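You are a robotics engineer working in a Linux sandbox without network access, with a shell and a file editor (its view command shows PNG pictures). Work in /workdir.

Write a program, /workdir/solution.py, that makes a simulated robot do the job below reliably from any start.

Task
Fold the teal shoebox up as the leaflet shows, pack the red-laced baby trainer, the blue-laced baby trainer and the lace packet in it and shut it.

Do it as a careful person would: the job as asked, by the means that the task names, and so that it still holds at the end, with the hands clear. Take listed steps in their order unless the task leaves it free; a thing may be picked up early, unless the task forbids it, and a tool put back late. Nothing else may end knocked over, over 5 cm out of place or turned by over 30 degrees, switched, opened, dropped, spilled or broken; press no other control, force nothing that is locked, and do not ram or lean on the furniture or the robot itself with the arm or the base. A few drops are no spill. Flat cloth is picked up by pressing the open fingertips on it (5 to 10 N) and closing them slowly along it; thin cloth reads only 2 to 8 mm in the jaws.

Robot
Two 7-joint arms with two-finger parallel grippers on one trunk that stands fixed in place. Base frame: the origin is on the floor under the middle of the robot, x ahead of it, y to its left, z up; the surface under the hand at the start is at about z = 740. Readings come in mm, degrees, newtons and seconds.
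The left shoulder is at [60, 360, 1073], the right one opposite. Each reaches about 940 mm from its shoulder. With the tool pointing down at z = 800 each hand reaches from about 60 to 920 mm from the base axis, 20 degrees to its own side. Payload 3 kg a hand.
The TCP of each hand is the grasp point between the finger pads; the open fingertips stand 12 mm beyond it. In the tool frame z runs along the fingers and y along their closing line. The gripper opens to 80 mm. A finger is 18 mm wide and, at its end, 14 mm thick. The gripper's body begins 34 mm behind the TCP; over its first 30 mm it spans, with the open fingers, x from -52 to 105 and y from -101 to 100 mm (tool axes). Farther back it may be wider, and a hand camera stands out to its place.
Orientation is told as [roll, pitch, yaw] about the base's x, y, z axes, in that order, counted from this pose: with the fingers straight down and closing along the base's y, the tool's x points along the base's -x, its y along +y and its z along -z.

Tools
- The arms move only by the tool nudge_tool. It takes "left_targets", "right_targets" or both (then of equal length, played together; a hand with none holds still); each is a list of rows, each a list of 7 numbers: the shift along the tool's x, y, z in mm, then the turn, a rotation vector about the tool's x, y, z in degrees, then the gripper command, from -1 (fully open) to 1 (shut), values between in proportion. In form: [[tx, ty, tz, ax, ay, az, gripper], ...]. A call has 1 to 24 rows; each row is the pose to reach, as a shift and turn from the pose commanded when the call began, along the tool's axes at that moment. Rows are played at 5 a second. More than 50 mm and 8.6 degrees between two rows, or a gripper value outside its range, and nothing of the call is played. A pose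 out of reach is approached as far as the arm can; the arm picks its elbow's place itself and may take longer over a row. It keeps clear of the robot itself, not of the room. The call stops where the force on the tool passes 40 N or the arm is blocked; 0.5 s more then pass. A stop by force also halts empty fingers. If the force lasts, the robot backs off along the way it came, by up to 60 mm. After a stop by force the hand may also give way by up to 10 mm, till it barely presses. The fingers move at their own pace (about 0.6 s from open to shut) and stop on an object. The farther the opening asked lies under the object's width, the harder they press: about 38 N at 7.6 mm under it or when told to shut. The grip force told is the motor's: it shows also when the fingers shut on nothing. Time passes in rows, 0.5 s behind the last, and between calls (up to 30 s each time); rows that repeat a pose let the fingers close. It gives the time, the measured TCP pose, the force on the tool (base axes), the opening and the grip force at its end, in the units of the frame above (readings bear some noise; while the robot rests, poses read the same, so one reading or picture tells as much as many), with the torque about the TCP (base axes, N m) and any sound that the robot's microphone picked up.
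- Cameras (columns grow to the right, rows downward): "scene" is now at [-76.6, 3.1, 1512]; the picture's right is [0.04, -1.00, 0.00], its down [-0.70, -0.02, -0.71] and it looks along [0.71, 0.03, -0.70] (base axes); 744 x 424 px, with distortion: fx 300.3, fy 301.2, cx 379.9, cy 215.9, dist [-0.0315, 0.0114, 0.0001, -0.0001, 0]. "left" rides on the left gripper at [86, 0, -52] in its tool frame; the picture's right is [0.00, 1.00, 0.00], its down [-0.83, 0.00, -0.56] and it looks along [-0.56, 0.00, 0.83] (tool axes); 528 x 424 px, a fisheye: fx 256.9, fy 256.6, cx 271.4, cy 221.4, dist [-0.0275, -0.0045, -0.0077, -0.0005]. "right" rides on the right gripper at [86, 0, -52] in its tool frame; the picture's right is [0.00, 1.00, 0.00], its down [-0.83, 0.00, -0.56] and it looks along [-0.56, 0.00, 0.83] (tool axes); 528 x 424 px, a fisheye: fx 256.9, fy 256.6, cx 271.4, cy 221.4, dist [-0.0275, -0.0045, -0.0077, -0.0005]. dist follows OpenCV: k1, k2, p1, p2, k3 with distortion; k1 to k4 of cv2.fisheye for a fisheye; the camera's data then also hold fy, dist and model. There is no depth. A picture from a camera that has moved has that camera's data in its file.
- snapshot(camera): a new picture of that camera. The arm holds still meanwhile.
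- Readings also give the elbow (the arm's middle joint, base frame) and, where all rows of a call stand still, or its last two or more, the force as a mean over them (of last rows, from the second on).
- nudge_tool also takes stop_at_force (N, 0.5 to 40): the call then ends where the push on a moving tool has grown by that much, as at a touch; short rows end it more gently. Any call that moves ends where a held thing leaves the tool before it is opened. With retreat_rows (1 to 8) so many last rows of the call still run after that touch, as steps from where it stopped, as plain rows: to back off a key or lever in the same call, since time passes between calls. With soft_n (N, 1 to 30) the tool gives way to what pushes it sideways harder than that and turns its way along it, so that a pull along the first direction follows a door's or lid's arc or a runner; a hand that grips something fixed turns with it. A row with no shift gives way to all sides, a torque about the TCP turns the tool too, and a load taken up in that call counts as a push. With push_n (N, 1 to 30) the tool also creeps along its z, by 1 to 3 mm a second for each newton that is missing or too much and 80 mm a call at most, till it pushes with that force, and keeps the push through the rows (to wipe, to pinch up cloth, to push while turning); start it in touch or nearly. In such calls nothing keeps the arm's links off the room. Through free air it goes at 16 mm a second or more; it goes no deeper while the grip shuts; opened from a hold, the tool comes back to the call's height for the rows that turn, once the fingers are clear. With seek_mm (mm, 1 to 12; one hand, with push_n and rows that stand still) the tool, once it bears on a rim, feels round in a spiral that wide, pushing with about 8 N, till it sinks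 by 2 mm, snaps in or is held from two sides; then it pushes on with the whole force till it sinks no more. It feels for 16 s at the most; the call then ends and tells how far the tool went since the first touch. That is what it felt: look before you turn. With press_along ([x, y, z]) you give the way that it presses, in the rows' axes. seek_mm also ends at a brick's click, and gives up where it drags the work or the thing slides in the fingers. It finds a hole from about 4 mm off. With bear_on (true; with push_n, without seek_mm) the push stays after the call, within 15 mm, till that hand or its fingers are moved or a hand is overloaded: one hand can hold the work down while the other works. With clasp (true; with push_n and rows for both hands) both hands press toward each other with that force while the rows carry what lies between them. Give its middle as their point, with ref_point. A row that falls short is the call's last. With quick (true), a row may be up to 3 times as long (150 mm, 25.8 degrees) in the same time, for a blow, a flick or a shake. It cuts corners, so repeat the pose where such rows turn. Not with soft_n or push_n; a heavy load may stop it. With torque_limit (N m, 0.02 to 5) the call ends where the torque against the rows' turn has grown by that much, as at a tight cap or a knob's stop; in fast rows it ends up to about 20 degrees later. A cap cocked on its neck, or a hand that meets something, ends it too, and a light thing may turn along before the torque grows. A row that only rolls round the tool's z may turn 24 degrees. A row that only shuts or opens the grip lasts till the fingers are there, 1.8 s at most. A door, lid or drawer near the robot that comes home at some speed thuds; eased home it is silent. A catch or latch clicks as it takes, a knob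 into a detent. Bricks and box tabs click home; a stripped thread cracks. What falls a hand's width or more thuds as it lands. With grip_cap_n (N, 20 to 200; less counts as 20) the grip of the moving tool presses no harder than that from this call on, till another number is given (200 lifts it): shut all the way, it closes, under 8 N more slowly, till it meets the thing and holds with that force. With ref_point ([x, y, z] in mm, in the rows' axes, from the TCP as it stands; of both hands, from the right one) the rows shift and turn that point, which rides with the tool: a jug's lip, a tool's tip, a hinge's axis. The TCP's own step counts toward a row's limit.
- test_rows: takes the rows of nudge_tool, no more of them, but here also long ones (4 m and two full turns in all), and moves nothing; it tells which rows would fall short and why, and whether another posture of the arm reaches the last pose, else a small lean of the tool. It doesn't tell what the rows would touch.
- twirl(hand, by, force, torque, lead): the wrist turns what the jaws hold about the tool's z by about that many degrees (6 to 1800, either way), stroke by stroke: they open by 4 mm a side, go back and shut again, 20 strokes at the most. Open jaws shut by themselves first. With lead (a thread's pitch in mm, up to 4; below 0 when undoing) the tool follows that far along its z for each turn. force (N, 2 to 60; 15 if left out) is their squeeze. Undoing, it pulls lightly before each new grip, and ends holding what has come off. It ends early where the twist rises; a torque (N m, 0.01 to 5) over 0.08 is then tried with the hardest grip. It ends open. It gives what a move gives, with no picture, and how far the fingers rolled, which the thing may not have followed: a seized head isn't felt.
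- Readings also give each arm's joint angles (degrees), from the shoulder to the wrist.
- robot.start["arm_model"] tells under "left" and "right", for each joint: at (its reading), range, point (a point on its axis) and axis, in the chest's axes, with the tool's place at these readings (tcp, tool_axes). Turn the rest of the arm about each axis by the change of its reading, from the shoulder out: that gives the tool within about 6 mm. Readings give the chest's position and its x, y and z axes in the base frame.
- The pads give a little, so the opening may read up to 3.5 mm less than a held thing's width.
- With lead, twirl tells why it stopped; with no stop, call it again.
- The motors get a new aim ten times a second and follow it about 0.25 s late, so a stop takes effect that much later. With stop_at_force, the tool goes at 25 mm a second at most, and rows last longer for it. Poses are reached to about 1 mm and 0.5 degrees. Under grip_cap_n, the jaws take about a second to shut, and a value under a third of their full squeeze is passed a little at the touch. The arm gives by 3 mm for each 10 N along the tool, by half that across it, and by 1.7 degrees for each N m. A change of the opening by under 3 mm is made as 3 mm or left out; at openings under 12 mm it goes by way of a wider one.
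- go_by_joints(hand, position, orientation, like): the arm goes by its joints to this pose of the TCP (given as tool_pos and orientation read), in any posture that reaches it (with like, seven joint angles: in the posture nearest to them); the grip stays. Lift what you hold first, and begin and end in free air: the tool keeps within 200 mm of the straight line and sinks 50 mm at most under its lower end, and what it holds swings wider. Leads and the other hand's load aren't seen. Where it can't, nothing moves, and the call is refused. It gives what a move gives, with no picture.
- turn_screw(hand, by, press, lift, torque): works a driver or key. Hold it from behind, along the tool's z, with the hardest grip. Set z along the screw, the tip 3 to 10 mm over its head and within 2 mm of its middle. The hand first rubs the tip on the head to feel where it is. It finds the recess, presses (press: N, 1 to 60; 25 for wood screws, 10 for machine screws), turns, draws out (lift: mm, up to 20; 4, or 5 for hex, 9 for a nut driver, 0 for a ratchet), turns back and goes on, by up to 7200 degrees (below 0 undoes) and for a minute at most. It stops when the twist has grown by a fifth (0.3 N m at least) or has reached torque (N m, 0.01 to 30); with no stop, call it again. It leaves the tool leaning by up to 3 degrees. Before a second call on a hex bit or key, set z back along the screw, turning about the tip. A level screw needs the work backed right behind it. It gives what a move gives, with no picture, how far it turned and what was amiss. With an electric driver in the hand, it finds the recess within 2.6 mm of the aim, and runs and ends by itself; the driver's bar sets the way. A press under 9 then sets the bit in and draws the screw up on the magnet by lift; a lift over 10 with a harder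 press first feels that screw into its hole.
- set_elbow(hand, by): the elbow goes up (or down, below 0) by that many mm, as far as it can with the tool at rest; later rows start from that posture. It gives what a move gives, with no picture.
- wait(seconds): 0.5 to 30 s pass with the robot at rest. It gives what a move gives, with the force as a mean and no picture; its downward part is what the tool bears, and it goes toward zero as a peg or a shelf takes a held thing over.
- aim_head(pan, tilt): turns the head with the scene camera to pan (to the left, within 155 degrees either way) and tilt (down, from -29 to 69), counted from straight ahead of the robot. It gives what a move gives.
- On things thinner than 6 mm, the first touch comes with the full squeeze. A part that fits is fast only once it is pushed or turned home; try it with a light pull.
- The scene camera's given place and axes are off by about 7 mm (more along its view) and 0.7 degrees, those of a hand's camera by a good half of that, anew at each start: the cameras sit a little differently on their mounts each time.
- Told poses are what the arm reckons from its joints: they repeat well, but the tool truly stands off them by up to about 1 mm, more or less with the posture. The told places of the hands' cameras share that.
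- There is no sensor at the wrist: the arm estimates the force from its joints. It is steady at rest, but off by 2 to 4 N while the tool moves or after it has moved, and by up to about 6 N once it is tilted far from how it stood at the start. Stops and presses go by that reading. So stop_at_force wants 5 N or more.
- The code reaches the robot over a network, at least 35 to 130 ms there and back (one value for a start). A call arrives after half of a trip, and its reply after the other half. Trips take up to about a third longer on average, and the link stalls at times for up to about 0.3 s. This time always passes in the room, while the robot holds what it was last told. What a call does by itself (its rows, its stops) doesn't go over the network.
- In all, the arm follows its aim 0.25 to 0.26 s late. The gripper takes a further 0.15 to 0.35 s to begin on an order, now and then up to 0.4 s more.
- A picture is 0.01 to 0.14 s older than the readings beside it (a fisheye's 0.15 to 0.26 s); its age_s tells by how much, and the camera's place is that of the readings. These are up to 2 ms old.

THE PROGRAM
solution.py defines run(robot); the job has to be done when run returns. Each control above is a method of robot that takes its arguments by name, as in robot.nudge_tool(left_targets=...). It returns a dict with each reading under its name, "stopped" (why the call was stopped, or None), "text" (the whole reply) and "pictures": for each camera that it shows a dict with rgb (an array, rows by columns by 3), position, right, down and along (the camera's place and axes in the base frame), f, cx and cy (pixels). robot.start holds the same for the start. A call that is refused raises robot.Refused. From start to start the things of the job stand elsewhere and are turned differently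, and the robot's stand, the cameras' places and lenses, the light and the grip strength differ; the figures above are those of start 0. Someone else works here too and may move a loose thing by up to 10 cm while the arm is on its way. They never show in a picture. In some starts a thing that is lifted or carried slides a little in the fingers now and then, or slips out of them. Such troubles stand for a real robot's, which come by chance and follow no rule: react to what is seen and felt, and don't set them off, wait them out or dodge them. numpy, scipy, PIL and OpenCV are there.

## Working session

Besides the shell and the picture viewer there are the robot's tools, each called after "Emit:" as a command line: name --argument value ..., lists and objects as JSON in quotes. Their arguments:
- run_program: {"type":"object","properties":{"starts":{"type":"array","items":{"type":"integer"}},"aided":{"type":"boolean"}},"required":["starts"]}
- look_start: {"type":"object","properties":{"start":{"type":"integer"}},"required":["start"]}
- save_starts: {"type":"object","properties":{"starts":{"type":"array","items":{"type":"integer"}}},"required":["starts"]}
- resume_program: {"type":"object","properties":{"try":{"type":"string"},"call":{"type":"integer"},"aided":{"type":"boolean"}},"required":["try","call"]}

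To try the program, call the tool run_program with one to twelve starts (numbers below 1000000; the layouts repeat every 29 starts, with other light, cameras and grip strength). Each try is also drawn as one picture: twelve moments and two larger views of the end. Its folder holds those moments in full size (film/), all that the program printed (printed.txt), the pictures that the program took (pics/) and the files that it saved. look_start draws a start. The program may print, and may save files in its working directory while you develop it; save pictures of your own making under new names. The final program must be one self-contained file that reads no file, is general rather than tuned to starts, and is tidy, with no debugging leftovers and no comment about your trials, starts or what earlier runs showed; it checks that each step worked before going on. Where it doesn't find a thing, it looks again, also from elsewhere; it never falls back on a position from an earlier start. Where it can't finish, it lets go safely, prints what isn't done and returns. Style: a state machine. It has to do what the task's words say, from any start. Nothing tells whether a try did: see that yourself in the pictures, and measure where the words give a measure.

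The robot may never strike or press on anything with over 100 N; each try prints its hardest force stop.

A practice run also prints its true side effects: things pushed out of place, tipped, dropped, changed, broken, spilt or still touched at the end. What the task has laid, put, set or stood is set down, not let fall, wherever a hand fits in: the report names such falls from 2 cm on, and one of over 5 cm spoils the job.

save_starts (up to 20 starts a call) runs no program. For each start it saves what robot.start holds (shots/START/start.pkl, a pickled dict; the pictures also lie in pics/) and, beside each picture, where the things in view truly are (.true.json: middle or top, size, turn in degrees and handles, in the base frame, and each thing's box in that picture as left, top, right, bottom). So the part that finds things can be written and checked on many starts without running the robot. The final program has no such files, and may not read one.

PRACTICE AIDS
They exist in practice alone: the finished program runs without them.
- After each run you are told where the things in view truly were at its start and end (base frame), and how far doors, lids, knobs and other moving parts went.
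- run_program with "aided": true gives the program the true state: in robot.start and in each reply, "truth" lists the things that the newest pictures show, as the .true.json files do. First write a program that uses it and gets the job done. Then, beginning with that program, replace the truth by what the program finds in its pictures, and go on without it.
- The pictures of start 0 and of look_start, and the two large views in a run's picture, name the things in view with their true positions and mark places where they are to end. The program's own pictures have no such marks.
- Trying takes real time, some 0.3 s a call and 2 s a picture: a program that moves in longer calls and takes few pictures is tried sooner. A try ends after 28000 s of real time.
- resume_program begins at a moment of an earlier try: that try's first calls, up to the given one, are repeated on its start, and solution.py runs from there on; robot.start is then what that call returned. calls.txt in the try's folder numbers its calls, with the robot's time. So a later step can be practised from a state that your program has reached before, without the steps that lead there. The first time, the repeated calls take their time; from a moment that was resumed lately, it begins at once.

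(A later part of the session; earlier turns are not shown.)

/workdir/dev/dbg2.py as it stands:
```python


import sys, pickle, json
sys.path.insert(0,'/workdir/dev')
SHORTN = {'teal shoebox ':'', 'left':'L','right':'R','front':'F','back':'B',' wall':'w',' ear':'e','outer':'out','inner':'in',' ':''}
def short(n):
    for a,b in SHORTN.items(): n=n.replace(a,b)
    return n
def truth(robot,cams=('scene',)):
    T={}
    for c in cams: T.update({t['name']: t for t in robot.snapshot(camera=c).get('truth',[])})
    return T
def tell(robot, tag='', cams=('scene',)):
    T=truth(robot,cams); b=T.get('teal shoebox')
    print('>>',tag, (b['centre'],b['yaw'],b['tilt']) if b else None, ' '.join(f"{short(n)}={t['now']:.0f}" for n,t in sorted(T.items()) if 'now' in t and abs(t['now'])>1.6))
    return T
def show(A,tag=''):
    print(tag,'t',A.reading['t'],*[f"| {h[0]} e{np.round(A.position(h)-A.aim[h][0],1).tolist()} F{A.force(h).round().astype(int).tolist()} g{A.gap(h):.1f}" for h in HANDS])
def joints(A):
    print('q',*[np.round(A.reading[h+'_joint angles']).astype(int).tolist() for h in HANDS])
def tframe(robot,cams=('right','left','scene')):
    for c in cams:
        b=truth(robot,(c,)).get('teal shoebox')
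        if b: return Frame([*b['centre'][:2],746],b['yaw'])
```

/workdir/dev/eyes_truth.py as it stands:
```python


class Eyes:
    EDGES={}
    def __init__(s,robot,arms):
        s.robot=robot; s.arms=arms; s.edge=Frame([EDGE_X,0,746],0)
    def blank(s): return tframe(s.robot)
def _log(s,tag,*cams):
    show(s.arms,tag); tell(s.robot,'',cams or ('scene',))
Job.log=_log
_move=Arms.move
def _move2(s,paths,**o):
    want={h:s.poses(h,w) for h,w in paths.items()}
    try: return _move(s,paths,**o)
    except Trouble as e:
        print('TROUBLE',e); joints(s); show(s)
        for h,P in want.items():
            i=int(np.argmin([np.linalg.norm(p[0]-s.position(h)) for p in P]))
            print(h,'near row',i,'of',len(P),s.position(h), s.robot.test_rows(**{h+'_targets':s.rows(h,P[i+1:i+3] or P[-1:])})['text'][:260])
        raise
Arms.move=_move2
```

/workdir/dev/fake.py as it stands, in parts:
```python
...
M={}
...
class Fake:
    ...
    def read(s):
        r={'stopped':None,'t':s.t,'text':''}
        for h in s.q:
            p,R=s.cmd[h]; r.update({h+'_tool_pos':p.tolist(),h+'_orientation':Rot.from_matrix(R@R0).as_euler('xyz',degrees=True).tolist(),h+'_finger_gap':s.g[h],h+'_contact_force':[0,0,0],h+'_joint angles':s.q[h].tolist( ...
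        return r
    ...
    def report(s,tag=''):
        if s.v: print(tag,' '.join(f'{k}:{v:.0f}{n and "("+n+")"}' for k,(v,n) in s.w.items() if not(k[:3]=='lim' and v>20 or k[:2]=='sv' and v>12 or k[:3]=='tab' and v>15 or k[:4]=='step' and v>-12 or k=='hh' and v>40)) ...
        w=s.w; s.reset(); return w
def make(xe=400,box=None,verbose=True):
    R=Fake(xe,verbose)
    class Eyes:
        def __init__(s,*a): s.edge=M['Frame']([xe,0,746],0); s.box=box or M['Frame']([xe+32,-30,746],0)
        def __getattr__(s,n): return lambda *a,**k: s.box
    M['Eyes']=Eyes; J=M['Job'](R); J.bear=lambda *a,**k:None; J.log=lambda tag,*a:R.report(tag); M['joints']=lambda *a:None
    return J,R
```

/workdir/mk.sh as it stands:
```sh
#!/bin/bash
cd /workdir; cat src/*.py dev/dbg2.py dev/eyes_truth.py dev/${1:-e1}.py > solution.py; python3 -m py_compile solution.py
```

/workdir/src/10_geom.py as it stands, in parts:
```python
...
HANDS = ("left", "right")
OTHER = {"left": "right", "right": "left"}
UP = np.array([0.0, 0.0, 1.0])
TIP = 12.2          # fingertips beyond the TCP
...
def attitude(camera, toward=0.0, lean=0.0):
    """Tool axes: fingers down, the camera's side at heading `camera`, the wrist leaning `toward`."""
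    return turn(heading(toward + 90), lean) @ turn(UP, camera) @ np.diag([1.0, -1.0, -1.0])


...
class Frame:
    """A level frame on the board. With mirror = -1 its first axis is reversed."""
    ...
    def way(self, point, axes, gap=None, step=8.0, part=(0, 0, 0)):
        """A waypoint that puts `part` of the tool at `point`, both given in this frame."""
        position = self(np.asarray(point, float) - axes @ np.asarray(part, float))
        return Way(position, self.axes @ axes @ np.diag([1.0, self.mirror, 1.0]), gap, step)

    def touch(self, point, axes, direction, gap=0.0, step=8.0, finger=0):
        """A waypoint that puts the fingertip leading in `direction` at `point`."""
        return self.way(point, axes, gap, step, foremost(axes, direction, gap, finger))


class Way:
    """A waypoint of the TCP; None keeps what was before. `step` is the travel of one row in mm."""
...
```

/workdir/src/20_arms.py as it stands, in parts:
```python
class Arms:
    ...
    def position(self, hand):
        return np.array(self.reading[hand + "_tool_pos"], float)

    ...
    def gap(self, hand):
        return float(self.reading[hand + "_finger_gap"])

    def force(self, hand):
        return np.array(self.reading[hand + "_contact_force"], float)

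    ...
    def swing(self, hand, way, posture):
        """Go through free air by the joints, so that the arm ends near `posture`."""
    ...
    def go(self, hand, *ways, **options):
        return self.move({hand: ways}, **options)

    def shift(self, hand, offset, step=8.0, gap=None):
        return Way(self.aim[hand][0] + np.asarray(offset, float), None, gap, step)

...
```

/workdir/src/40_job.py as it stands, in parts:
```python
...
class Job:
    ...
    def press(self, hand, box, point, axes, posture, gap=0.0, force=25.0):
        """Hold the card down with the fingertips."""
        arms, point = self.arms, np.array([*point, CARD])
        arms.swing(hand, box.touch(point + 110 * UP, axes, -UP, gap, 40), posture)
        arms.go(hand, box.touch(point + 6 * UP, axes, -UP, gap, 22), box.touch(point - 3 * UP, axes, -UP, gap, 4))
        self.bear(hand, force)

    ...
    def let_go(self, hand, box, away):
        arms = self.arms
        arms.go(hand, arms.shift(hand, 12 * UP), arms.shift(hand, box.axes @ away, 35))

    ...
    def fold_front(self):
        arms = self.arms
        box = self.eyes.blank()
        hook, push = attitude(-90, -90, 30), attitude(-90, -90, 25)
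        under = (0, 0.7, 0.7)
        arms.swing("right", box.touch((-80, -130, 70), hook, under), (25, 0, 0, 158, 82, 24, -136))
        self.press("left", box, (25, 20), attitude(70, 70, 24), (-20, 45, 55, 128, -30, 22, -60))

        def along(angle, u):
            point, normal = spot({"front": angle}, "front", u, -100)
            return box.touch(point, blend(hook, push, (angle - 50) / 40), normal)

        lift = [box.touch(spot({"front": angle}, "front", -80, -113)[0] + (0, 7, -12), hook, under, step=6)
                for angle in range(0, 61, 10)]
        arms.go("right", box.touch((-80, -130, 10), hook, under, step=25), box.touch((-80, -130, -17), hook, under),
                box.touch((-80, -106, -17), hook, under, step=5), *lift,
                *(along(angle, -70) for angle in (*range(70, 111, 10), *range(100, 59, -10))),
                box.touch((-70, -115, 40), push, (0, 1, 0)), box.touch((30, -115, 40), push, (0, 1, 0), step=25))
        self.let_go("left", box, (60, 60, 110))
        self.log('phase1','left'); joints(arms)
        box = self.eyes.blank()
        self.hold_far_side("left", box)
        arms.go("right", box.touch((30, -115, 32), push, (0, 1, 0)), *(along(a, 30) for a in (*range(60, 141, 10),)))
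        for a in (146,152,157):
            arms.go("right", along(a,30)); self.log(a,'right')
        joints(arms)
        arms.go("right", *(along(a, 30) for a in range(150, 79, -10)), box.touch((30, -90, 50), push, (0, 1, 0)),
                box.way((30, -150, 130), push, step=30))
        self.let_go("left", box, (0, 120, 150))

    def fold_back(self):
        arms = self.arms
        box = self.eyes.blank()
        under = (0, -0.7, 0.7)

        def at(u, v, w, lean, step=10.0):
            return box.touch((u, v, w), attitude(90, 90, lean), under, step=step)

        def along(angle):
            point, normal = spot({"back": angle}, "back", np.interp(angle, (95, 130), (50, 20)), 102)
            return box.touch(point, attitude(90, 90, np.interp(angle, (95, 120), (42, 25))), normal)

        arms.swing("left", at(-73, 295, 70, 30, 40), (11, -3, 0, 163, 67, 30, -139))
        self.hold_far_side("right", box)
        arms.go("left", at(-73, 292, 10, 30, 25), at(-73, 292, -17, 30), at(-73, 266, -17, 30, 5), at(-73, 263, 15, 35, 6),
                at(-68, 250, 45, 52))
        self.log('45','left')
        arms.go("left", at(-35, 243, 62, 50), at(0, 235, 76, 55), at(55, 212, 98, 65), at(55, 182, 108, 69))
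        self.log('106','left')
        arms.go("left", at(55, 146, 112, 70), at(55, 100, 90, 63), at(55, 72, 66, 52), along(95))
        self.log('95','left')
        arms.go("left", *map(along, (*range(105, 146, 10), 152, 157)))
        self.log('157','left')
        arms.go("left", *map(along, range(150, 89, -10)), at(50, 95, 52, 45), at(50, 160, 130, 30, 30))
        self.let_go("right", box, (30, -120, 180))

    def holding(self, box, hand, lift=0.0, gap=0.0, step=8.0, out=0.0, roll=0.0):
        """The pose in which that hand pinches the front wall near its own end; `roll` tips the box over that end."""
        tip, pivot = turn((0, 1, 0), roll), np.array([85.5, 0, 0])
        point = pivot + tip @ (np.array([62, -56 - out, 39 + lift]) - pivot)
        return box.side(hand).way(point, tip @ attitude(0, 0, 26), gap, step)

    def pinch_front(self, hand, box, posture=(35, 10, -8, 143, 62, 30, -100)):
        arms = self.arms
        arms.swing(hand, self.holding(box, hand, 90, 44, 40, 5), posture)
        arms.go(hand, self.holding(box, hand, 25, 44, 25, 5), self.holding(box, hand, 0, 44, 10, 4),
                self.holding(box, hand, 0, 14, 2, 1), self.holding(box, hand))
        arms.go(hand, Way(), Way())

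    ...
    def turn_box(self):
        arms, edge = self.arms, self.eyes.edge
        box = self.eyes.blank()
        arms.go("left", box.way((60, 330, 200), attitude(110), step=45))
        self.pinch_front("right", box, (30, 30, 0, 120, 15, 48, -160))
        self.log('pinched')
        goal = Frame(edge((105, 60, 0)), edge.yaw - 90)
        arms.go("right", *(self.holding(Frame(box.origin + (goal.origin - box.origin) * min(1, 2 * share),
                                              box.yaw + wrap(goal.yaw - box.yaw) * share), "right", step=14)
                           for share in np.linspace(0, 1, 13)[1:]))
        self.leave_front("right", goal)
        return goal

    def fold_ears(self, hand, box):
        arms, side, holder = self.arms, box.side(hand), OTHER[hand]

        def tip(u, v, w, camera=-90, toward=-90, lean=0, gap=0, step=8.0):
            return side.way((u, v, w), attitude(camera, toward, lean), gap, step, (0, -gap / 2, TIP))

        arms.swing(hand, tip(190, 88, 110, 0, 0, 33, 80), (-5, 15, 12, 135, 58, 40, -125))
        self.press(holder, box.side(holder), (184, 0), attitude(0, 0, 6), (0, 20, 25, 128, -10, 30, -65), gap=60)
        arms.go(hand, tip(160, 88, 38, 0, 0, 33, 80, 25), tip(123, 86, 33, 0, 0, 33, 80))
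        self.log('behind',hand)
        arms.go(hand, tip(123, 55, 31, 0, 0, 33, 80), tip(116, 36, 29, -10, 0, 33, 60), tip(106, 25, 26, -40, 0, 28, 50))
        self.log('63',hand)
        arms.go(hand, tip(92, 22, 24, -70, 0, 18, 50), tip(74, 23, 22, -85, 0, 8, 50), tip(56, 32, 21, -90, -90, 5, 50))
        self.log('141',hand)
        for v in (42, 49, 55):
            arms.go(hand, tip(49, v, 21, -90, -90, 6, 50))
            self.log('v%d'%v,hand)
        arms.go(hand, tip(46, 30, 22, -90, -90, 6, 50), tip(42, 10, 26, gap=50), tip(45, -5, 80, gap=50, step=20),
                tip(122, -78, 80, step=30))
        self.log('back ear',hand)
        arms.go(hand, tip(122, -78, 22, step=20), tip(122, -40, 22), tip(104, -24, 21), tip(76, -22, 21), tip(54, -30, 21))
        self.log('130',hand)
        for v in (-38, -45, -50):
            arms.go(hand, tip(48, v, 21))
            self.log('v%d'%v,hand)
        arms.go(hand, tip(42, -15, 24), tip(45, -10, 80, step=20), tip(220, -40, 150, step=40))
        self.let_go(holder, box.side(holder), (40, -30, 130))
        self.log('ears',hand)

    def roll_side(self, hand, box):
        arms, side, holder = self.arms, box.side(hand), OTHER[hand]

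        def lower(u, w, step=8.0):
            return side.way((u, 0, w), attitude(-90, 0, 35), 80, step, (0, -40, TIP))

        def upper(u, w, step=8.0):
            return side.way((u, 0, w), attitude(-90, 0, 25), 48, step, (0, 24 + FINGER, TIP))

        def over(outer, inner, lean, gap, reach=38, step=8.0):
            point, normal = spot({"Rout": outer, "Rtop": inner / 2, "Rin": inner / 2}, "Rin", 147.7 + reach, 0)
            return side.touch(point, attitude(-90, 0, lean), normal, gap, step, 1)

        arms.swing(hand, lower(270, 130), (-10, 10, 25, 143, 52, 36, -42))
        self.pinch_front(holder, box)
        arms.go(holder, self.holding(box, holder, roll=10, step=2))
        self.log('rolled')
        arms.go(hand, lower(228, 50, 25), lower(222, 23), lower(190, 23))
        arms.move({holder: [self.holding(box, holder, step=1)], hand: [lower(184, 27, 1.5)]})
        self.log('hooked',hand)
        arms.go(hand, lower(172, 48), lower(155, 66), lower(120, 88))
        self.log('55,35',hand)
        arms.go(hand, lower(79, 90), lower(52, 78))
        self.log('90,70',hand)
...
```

```bash
cd /workdir
python3 - <<'E'
s=open('src/40_job.py').read()
a=s.index("        self.log('behind',hand)"); b=s.index("        self.let_go(holder, box.side(holder), (40, -30, 130))")
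s=s[:a]+'''        for v in (70,55):
            arms.go(hand, tip(123, v, 31, 0, 0, 33, 80)); self.log('v%d'%v)
        arms.go(hand, tip(116, 36, 29, -10, 0, 33, 60))
        self.log('48')
        arms.go(hand, tip(106, 25, 26, -40, 0, 28, 50), tip(92, 22, 24, -70, 0, 18, 50), tip(74, 23, 22, -85, 0, 8, 50), tip(56, 32, 21, -90, -90, 5, 50),
                tip(49, 46, 21, -90, -90, 6, 50))
        self.log('162')
        arms.go(hand, tip(46, 30, 22, -90, -90, 6, 50), tip(42, 10, 26, gap=50), tip(45, -5, 80, gap=50, step=20),
                tip(130, -80, 80, lean=16, step=30))
        arms.go(hand, tip(130, -76, 13, lean=16, step=20), tip(126, -45, 13, lean=16))
        self.log('35')
        arms.go(hand, tip(116, -30, 14, lean=14), tip(98, -22, 17, lean=6))
        self.log('85')
        arms.go(hand, tip(76, -22, 21), tip(54, -30, 21), tip(48, -44, 21))
        self.log('162')
        arms.go(hand, tip(42, -15, 24), tip(45, -10, 80, step=20), tip(220, -40, 150, step=40))
'''+s[b:]
s=s.replace('''    def roll_side(self''','''    def right_back_wall(self, hand, box):
        """Stand the back wall up again by pushing the lid's wing from behind."""
        arms, side = self.arms, box.side(hand)

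        def tip(u, v, w, step=10.0):
            return side.way((u, v, w), attitude(0, 0, 33), 0, step, (0, 0, TIP))

        arms.swing(hand, tip(200, 160, 130), (-5, 15, 12, 135, 58, 40, -125))
        arms.go(hand, tip(112, 160, 103, 20), tip(112, 110, 115))
        for v in (80,60,45):
            arms.go(hand, tip(112, v, 116)); self.log('v%d'%v)
        arms.go(hand, tip(112, 115, 116), tip(200, 115, 130, 25))
        self.log('righted')

    def roll_side(self''')
s=s.replace('''        arms.swing(hand, lower(270, 130), (-10, 10, 25, 143, 52, 36, -42))
        self.pinch_front(holder, box)
''','''        arms.swing(hand, lower(270, 130), (-10, 10, 25, 143, 52, 36, -42))
''')
s=s.replace('''self.holding(box, hand, 90, 44, 40, 5)''','''self.holding(box, hand, 90, 60, 40, 12)''').replace('''self.holding(box, hand, 25, 44, 25, 5), self.holding(box, hand, 0, 44, 10, 4),
                self.holding(box, hand, 0, 14, 2, 1)''','''self.holding(box, hand, 25, 60, 25, 12), self.holding(box, hand, 0, 60, 10, 12),
                self.holding(box, hand, 0, 14, 3, 1)''')
open('src/40_job.py','w').write(s)
E
cat > dev/e1.py <<'E'


EDGE_X=396
def run(robot):
    J=Job(robot)
    J.fold_ears('left',J.eyes.blank())
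    log=J.log; J.log=lambda *a:None
    J.fold_ears('right',J.eyes.blank()); J.log=log; log('ears')
    box=J.eyes.blank()
    J.pinch_front('left',box); log('pinch')
    J.right_back_wall('right',box)
E
sed -i 's/    show(s.arms,tag); tell(s.robot,.., *cams or (.scene.,))/    tell(s.robot,tag+" "+short_state(s.arms),cams or ("scene",))/' dev/eyes_truth.py
cat >> dev/dbg2.py <<'E'
def short_state(A):
    return 't%.0f '%A.reading['t']+' '.join(f"{h[0]}F{A.force(h).round().astype(int).tolist()}g{A.gap(h):.0f}".replace(' ','') for h in HANDS if np.abs(A.force(h)).max()>4.5 or abs(A.gap(h)-A.opening[h])>1)
E
grep -n "_log" -A1 dev/eyes_truth.py; ./mk.sh
```

```text
8:def _log(s,tag,*cams):
9-    tell(s.robot,tag+" "+short_state(s.arms),cams or ("scene",))
10:Job.log=_log
11-_move=Arms.move
```

Emit:
resume_program --try "027_start8" --call 97 --aided true

```text
start 8: the program crashed; ended at 210 s after 25 calls; force stops 1, the hardest at 45 N; side effects: baby box right inner is still touched; baby box left front ear is still touched; picture: runs/029_start8/film.png
truly, at the start (base frame, mm): teal shoebox middle [541.0, 43.0, 747.0], turned -90.0 degrees; red-laced baby trainer middle [655.0, 284.0, 766.0], turned -127.0 degrees; teal shoebox inside top [545.0, 43.0, 748.0], turned -90.0 degrees; blue-laced baby trainer middle [715.0, -229.0, 766.0], turned -158.0 degrees; lace packet middle [492.0, -322.0, 755.0], turned -6.0 degrees; teal shoebox left wall top middle [540.0, 188.0, 747.0], turned to -0.0 degrees (shut 90.0, open 0.0); teal shoebox left outer wall middle [540.0, 157.0, 747.0], turned to 0.0 degrees (shut 90.0, open 0.0); teal shoebox left inner wall middle [540.0, 219.0, 747.0], turned to -0.0 degrees (shut 90.0, open 0.0);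 teal shoebox left back ear middle [623.0, 151.0, 747.0], turned to 0.0 degrees (shut 90.0, open 0.0); teal shoebox left front ear middle [457.0, 151.0, 747.0], turned to -0.0 degrees (shut 90.0, open 0.0); teal shoebox right inner wall middle [542.0, -133.0, 747.0], turned to -0.0 degrees (shut 90.0, open 0.0); teal shoebox right wall top middle [541.0, -102.0, 747.0], turned to -0.0 degrees (shut 90.0, open 0.0); teal shoebox back wall middle [625.0, 43.0, 747.0], turned to -0.0 degrees (shut 90.0, open 0.0); packing kit board middle [616.0, 43.0, 743.0], turned -90.0 degrees; teal shoebox left lid wing middle [710.0, 143.0, 747.0], turned to 0.0 degrees (shut 90.0, open 0.0); teal shoebox right outer wall middle [541.0, -71.0, 747.0], turned to 0.0 degrees (shut 90.0, open 0.0)
truly, at the end (base frame, mm): teal shoebox middle [531.0, 42.0, 747.0], turned -98.0 degrees; red-laced baby trainer middle [655.0, 284.0, 766.0], turned -127.0 degrees; teal shoebox inside top [535.0, 42.0, 748.0], turned -98.0 degrees; lace packet middle [492.0, -322.0, 755.0], turned -6.0 degrees; teal shoebox right inner wall middle [507.0, -132.0, 747.0], turned to 0.0 degrees (shut 90.0, open 0.0); teal shoebox left front ear middle [501.0, 153.0, 774.0], turned to 24.4 degrees (shut 90.0, open 0.0); teal shoebox right wall top middle [511.0, -101.0, 747.0], turned to -0.0 degrees (shut 90.0, open 0.0); teal shoebox right outer wall middle [516.0, -71.0, 747.0], turned to 0.1 degrees (shut 90.0, open 0.0); teal shoebox left outer wall middle [547.0, 156.0, 747.0], turned to -0.6 degrees (shut 90.0, open 0.0); teal shoebox left wall top middle [551.0, 186.0, 747.0], turned to 0.9 degrees (shut 90.0, open 0.0); teal shoebox right front ear middle [459.0, -57.0, 774.0], turned to -5.1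 degrees (shut 90.0, open 0.0); teal shoebox left inner wall middle [555.0, 216.0, 748.0], turned to 0.9 degrees (shut 90.0, open 0.0); teal shoebox right back ear middle [586.0, -74.0, 770.0], turned to -0.3 degrees (shut 90.0, open 0.0); teal shoebox front wall middle [476.0, 50.0, 775.0], turned to 90.7 degrees (shut 90.0, open 0.0); teal shoebox left back ear middle [591.0, 121.0, 783.0], turned to 83.9 degrees (shut 90.0, open 0.0); teal shoebox right lid wing middle [627.0, -71.0, 847.0], turned to 0.0 degrees (shut 90.0, open 0.0)
truly, parts that move: teal shoebox left wall top turns from 90 (shut) to 0 (open) degrees: -0 at the start, -0 to 8 on the way, 0.9 at the end; teal shoebox left outer wall turns from 90 (shut) to 0 (open) degrees: 0 at the start, -13.7 to 0.1 on the way, -0.6 at the end; teal shoebox left inner wall turns from 90 (shut) to 0 (open) degrees: -0 at the start, -0 to 2.3 on the way, 0.9 at the end; teal shoebox left back ear turns from 90 (shut) to 0 (open) degrees: 0 at the start, -1.1 to 163.8 on the way, 83.9 at the end; teal shoebox left front ear turns from 90 (shut) to 0 (open) degrees: -0 at the start, -5.2 to 50.1 on the way, 24.4 at the end; teal shoebox right inner wall turns from 90 (shut) to 0 (open) degrees: -0 at the start, -0 to 0.3 on the way, 0 at the end; teal shoebox right wall top turns from 90 (shut) to 0 (open) degrees: -0 at the start, -0.2 to -0 on the way, -0 at the end; teal shoebox back wall turns from 90 (shut) to 0 (open) degrees: -0 at the start, -0 to 59 on the way, 59 at the end
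>> v70 t193 rF[-3,-3,22]g60 ([501.0, 61.0, 747.0], -90.0, 0) LBe=5 LFe=-5 RFe=-5
>> v55 t194 rF[-3,-3,22]g60 ([501.0, 61.0, 747.0], -90.0, 0) LBe=10 LFe=-5 RFe=-5
>> 48 t195 rF[-3,-3,22]g60 ([501.0, 61.0, 747.0], -90.0, 0) LBe=33 LFe=-5 RFe=-5
>> 162 t200 rF[-3,-1,22]g60 ([501.0, 61.0, 747.0], -90.0, 0) Bw=59 Fw=81 LBe=164 lid=4 RFe=-5
>> 35 t207 rF[-2,-1,22]g60 ([501.0, 61.0, 747.0], -90.0, 0) Fw=91 LBe=84 LFe=35 RFe=-5
>> 85 t208 lF[-5,25,9]g0 rF[1,-13,22]g60 ([517.0, 51.0, 752.0], -94.0, 3) Fw=103 LBe=84 LFe=50 Linw=2 Loutw=-14 Lwtop=8 RFe=-5 Routw=3
TROUBLE the arm was stopped: stopped in row 3 (left hand): the force on the tool passed its limit at 45 N (the readings are from after the stop); the commanded pose is now the measured one
q [24, 22, 1, 145, -2, 8, 28] [10, 29, 14, 136, -9, 13, -59]
 t 209.6 | l e[0.0, 0.0, 0.0] F[-2, 0, -1] g0.0 | r e[0.0, 0.0, 0.0] F[0, 0, 1] g59.8
left near row 0 of 8 [481.6 161.5 779.7] every row is in reach
Traceback (most recent call last):
  File "solution.py", line 553, in run
    J.fold_ears('left',J.eyes.blank())
    ~~~~~~~~~~~^^^^^^^^^^^^^^^^^^^^^^^
  File "solution.py", line 441, in fold_ears
    arms.go(hand, tip(76, -22, 21), tip(54, -30, 21), tip(48, -44, 21))
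    ~~~~~~~^^^^^^^^^^^^^^^^^^^^^^^^^^^^^^^^^^^^^^^^^^^^^^^^^^^^^^^^^^^^
  File "solution.py", line 239, in go
    return self.move({hand: ways}, **options)
           ~~~~~~~~~^^^^^^^^^^^^^^^^^^^^^^^^^
  File "solution.py", line 540, in _move2
    try: return _move(s,paths,**o)
                ~~~~~^^^^^^^^^^^^^
  File "solution.py", line 218, in move
    raise Trouble(f"the arm was stopped: {self.reading['stopped']}")
<run_path>.Trouble: the arm was stopped: stopped in row 3 (left hand): the force on the tool passed its limit at 45 N (the readings are from after the stop); the commanded pose is now the measured one
```

```bash
cd /workdir
python3 - <<'E'
s=open('src/40_job.py').read()
a=s.index("    def fold_ears("); b=s.index("    def right_back_wall")
s=s[:a]+'''    def fold_ears(self, hand, box):
        arms, side, holder = self.arms, box.side(hand), OTHER[hand]

        def tip(u, v, w, camera, lean, gap, step=8.0):
            """The pad of the finger that is nearer to the lid, or to the side once the hand has turned."""
            return side.way((u, v, w), attitude(camera, 0, lean), gap, step, (0, -gap / 2, TIP))

        arms.swing(hand, tip(190, 88, 110, 0, 32, 80), (-5, 15, 12, 135, 58, 40, -125))
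        self.press(holder, box.side(holder), (184, 0), attitude(0, 0, 6), (0, 20, 25, 128, -10, 30, -65), gap=60)
        arms.go(hand, tip(165, 88, 30, 0, 32, 80, 25), tip(129, 86, 21, 0, 32, 80),
                tip(127, 50, 20, 0, 32, 80), tip(117, 34, 20, -10, 32, 60))
        self.log('48')
        arms.go(hand, tip(105, 24, 20, -40, 28, 50), tip(92, 22, 21, -70, 18, 50), tip(74, 23, 22, -85, 8, 50),
                tip(56, 32, 21, -90, 0, 50), tip(49, 46, 21, -90, 0, 50))
        self.log('162')
        arms.go(hand, tip(46, 30, 22, -90, 0, 50), tip(42, 10, 26, -90, 0, 50), tip(45, -10, 85, -90, 0, 50, 20),
                tip(120, -70, 90, -40, 15, 70, 30), tip(134, -92, 75, 0, 30, 70, 30), tip(132, -88, 18, 0, 30, 70, 20),
                tip(126, -52, 18, 0, 30, 70))
        self.log('35')
        arms.go(hand, tip(114, -34, 18, 0, 30, 70), tip(96, -24, 20, 0, 25, 70))
        self.log('85')
        arms.go(hand, tip(76, -21, 22, 0, 18, 70), tip(56, -24, 23, 0, 12, 70))
        self.log('130')
        arms.go(hand, tip(54, -38, 23, 0, 12, 40, 4), tip(54, -50, 23, 0, 12, 16, 4), tip(54, -55, 23, 0, 12, 5, 3), Way())
        self.log('175')
        arms.go(hand, tip(54, -45, 24, 0, 12, 36), Way(), tip(50, -40, 85, 0, 12, 36, 15), tip(200, -30, 150, 0, 20, 36, 40))
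        self.let_go(holder, box.side(holder), (40, -30, 130))
        self.log('ears',hand)

'''+s[b:]
s=s.replace("goal = Frame(edge((105, 60, 0))","goal = Frame(edge((105, 100, 0))")
open('src/40_job.py','w').write(s)
E
cat > /tmp/t2.py <<'E'
exec(open('/workdir/dev/fake.py').read())
M['print']=lambda *a:None
for xe in (388,):
    J,R=make(xe,verbose=False); J.fold_front(); J.fold_back(); R.report()
    J.log=lambda tag,*a:R.report(tag) if tag in('ears','side','162','hooked','righted') else None
    box=J.turn_box(); R.v=True; R.report('turned')
    R.box=box; R.ang={'front':81,'back':72,'lid':6,'tuck':9}; R.skip=('ront','be','fe','in','out','top')
    J.fold_ears('left',box); J.fold_ears('right',box)
    R.ang.update({k:85 for k in('Lfe','Rfe','Lbe','Rbe')})
    J.pinch_front('left',box); J.right_back_wall('right',box)
    J.roll_side('right',box); J.pinch_front('right',box); J.roll_side('left',box)
E
python3 /tmp/t2.py | grep -v like
cat > dev/e1.py <<'E'


EDGE_X=396
def run(robot):
    J=Job(robot); log=J.log; J.log=lambda *a:None
    J.turn_box(); J.log=log
    J.fold_ears('left',J.eyes.blank())
    J.log=lambda *a:None
    J.fold_ears('right',J.eyes.blank()); J.log=log; log('ears')
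    box=J.eyes.blank()
    J.pinch_front('left',box); log('pinch')
    J.right_back_wall('right',box)
E
./mk.sh
```

```text
turned stepl:-14 link:135 stepr:-17 l0[9,-9,-1,150,0,39,-62] r-1[54,2,-19,146,1,32,-56]
162 tabl:15(cam) tabboxl:-12(block-lid) link:77 l-10[49,31,-20,128,25,25,9] r9[11,32,17,134,-16,14,-49]
ears stepl:-16 liml:10(q4) tabboxl:-12(block-lid) link:62 l9[47,-13,-45,158,21,32,-106] r3[-7,5,36,146,5,27,-65]
162 tabr:15(cam) tabboxr:-12(block-lid) link:54 l7[-11,25,17,146,-7,9,-79] r-17[65,45,-24,102,28,38,25]
ears stepr:-17 tabboxr:-12(block-lid) link:48 liml:19(q4) l-3[-30,-4,35,155,18,29,-100] r-0[55,0,-23,149,41,26,-94]
righted liml:20(q4) tabboxl:6(body-Lbe) link:126 tabboxr:-6(finger-Rwing) l-2[34,18,-6,146,83,25,-141] r6[5,23,16,121,47,35,-110]
hooked link:146 tabboxl:6(body-Lbe) l-2[33,18,-6,146,83,25,-141] r15[0,28,33,133,71,17,-40]
side link:25 hh:24(body-body) stepl:-23 liml:14(q4) tabboxl:6(body-Lbe) l3[26,-10,-18,160,-6,29,-77] r-0[46,2,-15,145,1,34,1]
hooked tabboxr:6(body-Rbe) link:127 l7[-16,19,22,143,62,32,-52] r4[42,29,8,128,76,14,-116]
side liml:17(q4) link:-1 hh:24(body-body) stepr:-18 tabboxr:6(body-Rbe) l3[25,-9,-20,157,-6,32,-20] r-1[59,2,-23,146,2,32,-56]
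```

Emit:
resume_program --try "026_start8" --call 88 --aided true

```text
start 8: the program ran to its end; ended at 283 s after 69 calls; force stops 0; side effects: baby box front is still touched; picture: runs/030_start8/film.png
truly, at the start (base frame, mm): teal shoebox middle [541.0, 43.0, 747.0], turned -90.0 degrees; red-laced baby trainer middle [655.0, 284.0, 766.0], turned -127.0 degrees; teal shoebox inside top [545.0, 43.0, 748.0], turned -90.0 degrees; blue-laced baby trainer middle [715.0, -229.0, 766.0], turned -158.0 degrees; lace packet middle [492.0, -322.0, 755.0], turned -6.0 degrees; teal shoebox left wall top middle [540.0, 188.0, 747.0], turned to -0.0 degrees (shut 90.0, open 0.0); teal shoebox left outer wall middle [540.0, 157.0, 747.0], turned to 0.0 degrees (shut 90.0, open 0.0); teal shoebox left inner wall middle [540.0, 219.0, 747.0], turned to -0.0 degrees (shut 90.0, open 0.0); teal shoebox left back ear middle [623.0, 151.0, 747.0], turned to 0.0 degrees (shut 90.0, open 0.0); teal shoebox left front ear middle [457.0, 151.0, 747.0], turned to -0.0 degrees (shut 90.0, open 0.0); teal shoebox right inner wall middle [542.0, -133.0, 747.0], turned to -0.0 degrees (shut 90.0, open 0.0); teal shoebox right wall top middle [541.0, -102.0, 747.0], turned to -0.0 degrees (shut 90.0, open 0.0); teal shoebox back wall middle [625.0, 43.0, 747.0], turned to -0.0 degrees (shut 90.0, open 0.0); packing kit board middle [616.0, 43.0, 743.0], turned -90.0 degrees; teal shoebox left lid wing middle [710.0, 143.0, 747.0], turned to 0.0 degrees (shut 90.0, open 0.0); teal shoebox right outer wall middle [541.0, -71.0, 747.0], turned to 0.0 degrees (shut 90.0, open 0.0)
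truly, at the end (base frame, mm): teal shoebox middle [497.0, 99.0, 747.0], turned -90.0 degrees; red-laced baby trainer middle [656.0, 284.0, 766.0], turned -127.0 degrees; teal shoebox inside top [501.0, 99.0, 748.0], turned -90.0 degrees; blue-laced baby trainer middle [716.0, -229.0, 766.0], turned -158.0 degrees; lace packet middle [492.0, -322.0, 755.0], turned -6.0 degrees; teal shoebox left front ear middle [466.0, 186.0, 774.0], turned to 81.6 degrees (shut 90.0, open 0.0); teal shoebox front wall middle [441.0, 99.0, 775.0], turned to 90.1 degrees (shut 90.0, open 0.0); teal shoebox left outer wall middle [497.0, 214.0, 747.0], turned to 0.1 degrees (shut 90.0, open 0.0); teal shoebox left back ear middle [538.0, 185.0, 780.0], turned to 83.6 degrees (shut 90.0, open 0.0); teal shoebox left wall top middle [497.0, 245.0, 747.0], turned to -0.1 degrees (shut 90.0, open 0.0); teal shoebox right lid wing middle [579.0, 0.0, 857.0], turned to 2.5 degrees (shut 90.0, open 0.0); teal shoebox left inner wall middle [498.0, 275.0, 747.0], turned to 0.1 degrees (shut 90.0, open 0.0); teal shoebox back wall middle [562.0, 99.0, 774.0], turned to 73.1 degrees (shut 90.0, open 0.0); teal shoebox right front ear middle [465.0, 20.0, 774.0], turned to 98.9 degrees (shut 90.0, open 0.0); teal shoebox left lid wing middle [580.0, 198.0, 857.0], turned to -1.4 degrees (shut 90.0, open 0.0); teal shoebox lid middle [579.0, 99.0, 856.0], turned to 6.9 degrees (shut 90.0, open 0.0)
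truly, parts that move: teal shoebox left wall top turns from 90 (shut) to 0 (open) degrees: -0 at the start, -0.1 to 0.9 on the way, -0.1 at the end; teal shoebox left outer wall turns from 90 (shut) to 0 (open) degrees: 0 at the start, -3.1 to 0.4 on the way, 0.1 at the end; teal shoebox left inner wall turns from 90 (shut) to 0 (open) degrees: -0 at the start, -0 to 1.4 on the way, 0.1 at the end; teal shoebox left back ear turns from 90 (shut) to 0 (open) degrees: 0 at the start, -1.1 to 163.6 on the way, 83.6 at the end; teal shoebox left front ear turns from 90 (shut) to 0 (open) degrees: -0 at the start, -5.3 to 172 on the way, 81.6 at the end; teal shoebox right inner wall turns from 90 (shut) to 0 (open) degrees: -0 at the start, -0 to 1.4 on the way, 0.1 at the end; teal shoebox right wall top turns from 90 (shut) to 0 (open) degrees: -0 at the start, -0.1 to 0.9 on the way, -0.1 at the end; teal shoebox back wall turns from 90 (shut) to 0 (open) degrees: -0 at the start, -0 to 91.8 on the way, 73.1 at the end
>> 48 t193 rF[-5,-3,23]g60 ([502.0, 102.0, 747.0], -90.0, 0) Bw=84 LBe=43 LFe=-5 RFe=-5
>> 162 t198 rF[-5,-4,23]g60 ([502.0, 102.0, 747.0], -90.0, 0) Bw=59 Fw=81 LBe=164 lid=5 RFe=-5
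>> 35 t205 rF[-3,-5,22]g60 ([503.0, 102.0, 747.0], -90.0, 0) Fw=91 LBe=84 LFe=28 RFe=-5
>> 85 t207 rF[-3,-4,22]g60 ([503.0, 102.0, 747.0], -90.0, 0) Fw=90 LBe=84 LFe=88 RFe=-5
>> 130 t209 rF[-3,-4,22]g60 ([503.0, 102.0, 747.0], -90.0, 0) Bw=59 Fw=78 LBe=84 LFe=138 RFe=-5
>> 175 t211 lF[0,0,-1]g7 rF[-3,-2,22]g60 ([500.0, 103.0, 748.0], -89.0, 1) Bw=59 Fw=90 LBe=84 RFe=-5 Routw=-3
>> ears t217  ([499.0, 103.0, 747.0], -89.0, 0) LFe=92 RFe=-5
>> ears t262  ([497.0, 102.0, 747.0], -90.0, 0) LBe=84 LFe=92 RBe=83 RFe=99
>> pinch t269 lF[-4,0,1]g2 ([497.0, 99.0, 747.0], -90.0, 0) Bw=58 Fw=90 LBe=84 LFe=82 RFe=99
>> v80 t277 lF[-2,1,1]g2 ([497.0, 99.0, 747.0], -90.0, 0) Bw=86 Fw=90 LBe=84 LFe=82 lid=6 RBe=82 tuckflap=9
>> v60 t278 lF[-2,1,1]g2 ([497.0, 99.0, 747.0], -90.0, 0) Bw=92 Fw=90 LBe=84 LFe=82 lid=8 RBe=82 Rlidwing=3
>> v45 t279 lF[-3,2,1]g2 ([496.0, 99.0, 748.0], -91.0, 1) Bw=92 Fw=91 LBe=84 LFe=82 lid=9 RBe=82 Rlidwing=16
>> righted t282 lF[-1,1,0]g2 ([497.0, 99.0, 747.0], -90.0, 0) Bw=73 Fw=90 LBe=84 LFe=82 lid=7 RFe=99 Rlidwing=2
```

```bash
cd /workdir; grep -E " 26[0-4]\.[0-9] s" runs/030_start8/calls.txt | tr '\n' ';'
sed -i 's/np.array(\[62, -56 - out, 39 + lift\])/np.array([58, -56 - out, 43 + lift])/; s/(-10, 10, 25, 143, 52, 36, -42)/(-20, 12, 38, 143, 48, 34, -42)/' src/40_job.py
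cat > dev/e1.py <<'E'


EDGE_X=396
def run(robot):
    J=Job(robot); log=J.log; J.log=lambda *a:None
    box=J.eyes.blank()
    J.pinch_front('left',box)
    J.right_back_wall('right',box); J.log=log
    J.roll_side('right',box)
E
./mk.sh
```

```text
139 261.6 s nudge_tool;140 261.6 s snapshot;141 261.7 s snapshot;142 264.1 s go_by_joints;143 264.8 s nudge_tool;
```

Emit:
resume_program --try "030_start8" --call 139 --aided true

```text
start 8: the program crashed; ended at 315 s after 34 calls; force stops 1, the hardest at 42 N; side effects: baby box front is still touched; baby box right side is still touched; baby box right inner is still touched; picture: runs/031_start8/film.png
truly, at the start (base frame, mm): teal shoebox middle [541.0, 43.0, 747.0], turned -90.0 degrees; red-laced baby trainer middle [655.0, 284.0, 766.0], turned -127.0 degrees; teal shoebox inside top [545.0, 43.0, 748.0], turned -90.0 degrees; blue-laced baby trainer middle [715.0, -229.0, 766.0], turned -158.0 degrees; lace packet middle [492.0, -322.0, 755.0], turned -6.0 degrees; teal shoebox left wall top middle [540.0, 188.0, 747.0], turned to -0.0 degrees (shut 90.0, open 0.0); teal shoebox left outer wall middle [540.0, 157.0, 747.0], turned to 0.0 degrees (shut 90.0, open 0.0); teal shoebox left inner wall middle [540.0, 219.0, 747.0], turned to -0.0 degrees (shut 90.0, open 0.0); teal shoebox left back ear middle [623.0, 151.0, 747.0], turned to 0.0 degrees (shut 90.0, open 0.0); teal shoebox left front ear middle [457.0, 151.0, 747.0], turned to -0.0 degrees (shut 90.0, open 0.0); teal shoebox right inner wall middle [542.0, -133.0, 747.0], turned to -0.0 degrees (shut 90.0, open 0.0); teal shoebox right wall top middle [541.0, -102.0, 747.0], turned to -0.0 degrees (shut 90.0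, open 0.0); teal shoebox back wall middle [625.0, 43.0, 747.0], turned to -0.0 degrees (shut 90.0, open 0.0); packing kit board middle [616.0, 43.0, 743.0], turned -90.0 degrees; teal shoebox left lid wing middle [710.0, 143.0, 747.0], turned to 0.0 degrees (shut 90.0, open 0.0); teal shoebox right outer wall middle [541.0, -71.0, 747.0], turned to 0.0 degrees (shut 90.0, open 0.0)
truly, at the end (base frame, mm): teal shoebox middle [498.0, 103.0, 747.0], turned -90.0 degrees; red-laced baby trainer middle [656.0, 284.0, 766.0], turned -127.0 degrees; teal shoebox inside top [502.0, 103.0, 748.0], turned -90.0 degrees; blue-laced baby trainer middle [716.0, -229.0, 766.0], turned -158.0 degrees; lace packet middle [492.0, -322.0, 755.0], turned -6.0 degrees; teal shoebox right inner wall middle [498.0, 36.0, 785.0], turned to 115.6 degrees (shut 90.0, open 0.0); teal shoebox right wall top middle [498.0, 18.0, 806.0], turned to 28.3 degrees (shut 90.0, open 0.0); teal shoebox right outer wall middle [498.0, 17.0, 776.0], turned to 90.6 degrees (shut 90.0, open 0.0); teal shoebox right front ear middle [467.0, 22.0, 774.0], turned to 97.8 degrees (shut 90.0, open 0.0); teal shoebox left front ear middle [466.0, 185.0, 774.0], turned to 91.9 degrees (shut 90.0, open 0.0); teal shoebox right back ear middle [539.0, 19.0, 780.0], turned to 90.0 degrees (shut 90.0, open 0.0); teal shoebox front wall middle [442.0, 102.0, 775.0], turned to 89.8 degrees (shut 90.0, open 0.0); teal shoebox left outer wall middle [497.0, 217.0, 748.0], turned to 0.7 degrees (shut 90.0, open 0.0); teal shoebox back wall middle [563.0, 103.0, 774.0], turned to 71.6 degrees (shut 90.0, open 0.0); teal shoebox left back ear middle [538.0, 189.0, 780.0], turned to 83.8 degrees (shut 90.0, open 0.0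); teal shoebox right lid wing middle [583.0, 4.0, 857.0], turned to 3.8 degrees (shut 90.0, open 0.0)
truly, parts that move: teal shoebox left wall top turns from 90 (shut) to 0 (open) degrees: -0 at the start, -0.1 to 0.9 on the way, 0.2 at the end; teal shoebox left outer wall turns from 90 (shut) to 0 (open) degrees: 0 at the start, -3.1 to 9.7 on the way, 0.7 at the end; teal shoebox left inner wall turns from 90 (shut) to 0 (open) degrees: -0 at the start, -0 to 1.4 on the way, 0.1 at the end; teal shoebox left back ear turns from 90 (shut) to 0 (open) degrees: 0 at the start, -1.1 to 163.6 on the way, 83.8 at the end; teal shoebox left front ear turns from 90 (shut) to 0 (open) degrees: -0 at the start, -5.3 to 172 on the way, 91.9 at the end; teal shoebox right inner wall turns from 90 (shut) to 0 (open) degrees: -0 at the start, -0 to 115.6 on the way, 115.6 at the end; teal shoebox right wall top turns from 90 (shut) to 0 (open) degrees: -0 at the start, -0.1 to 51.8 on the way, 28.3 at the end; teal shoebox back wall turns from 90 (shut) to 0 (open) degrees: -0 at the start, -0 to 91.8 on the way, 71.6 at the end
d=7 RFe=99
>> hooked t293 lF[-2,2,2]g2 ([497.0, 102.0, 747.0], -90.0, 0) Bw=72 Fw=90 LBe=84 LFe=92 RBe=82 RFe=99 Rinw=6 Rlidwing=4 Routw=14 Rwtop=7
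>> 55,35 t297 lF[-2,2,1]g2 ([497.0, 102.0, 747.0], -90.0, 0) Bw=72 Fw=90 LBe=84 LFe=92 lid=7 RBe=82 RFe=99 Rinw=6 Rlidwing=4 Routw=64 Rwtop=7
>> 90,70 t299 lF[-2,3,0]g2 ([497.0, 103.0, 747.0], -90.0, 0) Bw=71 Fw=90 LBe=84 LFe=92 lid=7 RBe=98 RFe=103 Rinw=11 Routw=91 Rwtop=52
>> between t304 lF[-1,1,2]g2 ([497.0, 102.0, 747.0], -90.0, 0) Bw=71 Fw=90 LBe=84 LFe=92 RBe=83 RFe=99 Rlidwing=4 Routw=45 Rwtop=23
>> 90,70 t308 lF[-1,2,1]g2 ([497.0, 102.0, 747.0], -90.0, 0) Bw=70 Fw=90 LBe=84 LFe=92 lid=7 RBe=98 RFe=99 Rinw=16 Rlidwing=4 Routw=91 Rwtop=51
>> 90,110 t310 lF[-1,1,1]g2 ([497.0, 102.0, 747.0], -90.0, 0) Bw=70 Fw=90 LBe=84 LFe=92 lid=7 RBe=93 RFe=99 Rinw=83 Rlidwing=4 Routw=90 Rwtop=27
>> 90,140 t312 lF[-1,4,1]g2 rF[-3,-1,18]g33 ([497.0, 103.0, 747.0], -90.0, 0) Bw=71 Fw=90 LBe=84 LFe=92 RBe=90 RFe=99 Rinw=108 Rlidwing=4 Routw=90 Rwtop=18
TROUBLE the arm was stopped: stopped in row 3 (right hand): the force on the tool passed its limit at 42 N (the readings are from after the stop); the commanded pose is now the measured one
q [9, 19, 18, 146, 76, 18, -137] [41, 32, 1, 123, 18, 20, 25]
 t 314.9 | l e[0.0, 0.0, 0.0] F[0, 1, 1] g1.9 | r e[0.0, 0.0, 0.0] F[0, 0, 3] g22.4
right near row 0 of 4 [498.7  26.4 792.3] every row is in reach
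Traceback (most recent call last):
  File "solution.py", line 557, in run
    J.roll_side('right',box)
    ~~~~~~~~~~~^^^^^^^^^^^^^
  File "solution.py", line 494, in roll_side
    arms.go(hand, side.way((78, 0, 36), attitude(-90, 0, 4), 18, 2), Way())
    ~~~~~~~^^^^^^^^^^^^^^^^^^^^^^^^^^^^^^^^^^^^^^^^^^^^^^^^^^^^^^^^^^^^^^^^
  File "solution.py", line 239, in go
    return self.move({hand: ways}, **options)
           ~~~~~~~~~^^^^^^^^^^^^^^^^^^^^^^^^^
  File "solution.py", line 541, in _move2
    try: return _move(s,paths,**o)
                ~~~~~^^^^^^^^^^^^^
  File "solution.py", line 218, in move
    raise Trouble(f"the arm was stopped: {self.reading['stopped']}")
<run_path>.Trouble: the arm was stopped: stopped in row 3 (right hand): the force on the tool passed its limit at 42 N (the readings are from after the stop); the commanded pose is now the measured one
```

```bash
cd /workdir
python3 - <<'E'
s=open('src/40_job.py').read()
a=s.index("                *(along(angle, -70) for angle in (*range(70, 111, 10)"); b=s.index("    def fold_back")
s=s[:a]+'''                *(along(angle, -66) for angle in (*range(70, 121, 10), 125)))
        self.log('125','right')
        arms.go("right", *(along(angle, -66) for angle in range(115, 59, -10)), box.touch((-66, -115, 40), push, (0, 1, 0)),
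                box.way((0, -170, 150), push, step=30))
        self.let_go("left", box, (40, 150, 150))

'''+s[b:]
a=s.index('''        self.log('45','left')'''); b=s.index('''        arms.go("left", *map(along, range(150, 89, -10))''')
s=s[:a]+'''        arms.go("left", at(-35, 243, 62, 50), at(0, 235, 76, 55), at(55, 212, 98, 65), at(55, 182, 108, 69),
                at(55, 146, 112, 70), at(55, 100, 90, 63), at(55, 72, 66, 52), along(95),
                *map(along, (*range(105, 146, 10), 152)))
        self.log('152','left')
        goal = along(160).position[2]
        for _ in range(6):
            above = arms.position("left")[2] - goal
            if above < 0.7 or arms.force("left")[2] > 28:
                break
            arms.go("left", arms.shift("left", -UP * min(3, 1.5 * above)))
            self.log('above %.1f'%above,'left')
'''+s[b:]
open('src/40_job.py','w').write(s)
E
cat > dev/e1.py <<'E'


EDGE_X=396
def run(robot):
    J=Job(robot)
    J.fold_front(); J.log('B')
    J.fold_back(); J.log('C','right','scene')
E
cat > /tmp/t7.py <<'E'
exec(open('/workdir/dev/fake.py').read())
for xe in (388,447):
    J,R=make(xe); J.fold_front(); R.report('endB')
E
python3 /tmp/t7.py; ./mk.sh
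```

```text
125 limr:11(q4) tabr:12(body) link:62 tabl:14(cam) hh:33(block-body) l33[-12,48,44,130,-34,13,-57] r3[36,16,11,148,99,14,-141]
endB limr:15(q4) link:65 hh:37(block-body) l37[-63,37,81,141,-23,36,-75] r0[22,-7,-2,158,52,30,-115]
125 limr:19(q4) tabr:12(body) link:62 tabl:14(cam) hh:33(block-body) l37[-15,53,46,121,-33,20,-61] r2[34,20,7,142,85,16,-132]
endB link:65 hh:37(block-body) l38[-54,40,73,130,-22,40,-78] r-0[24,1,-7,148,49,33,-115]
```

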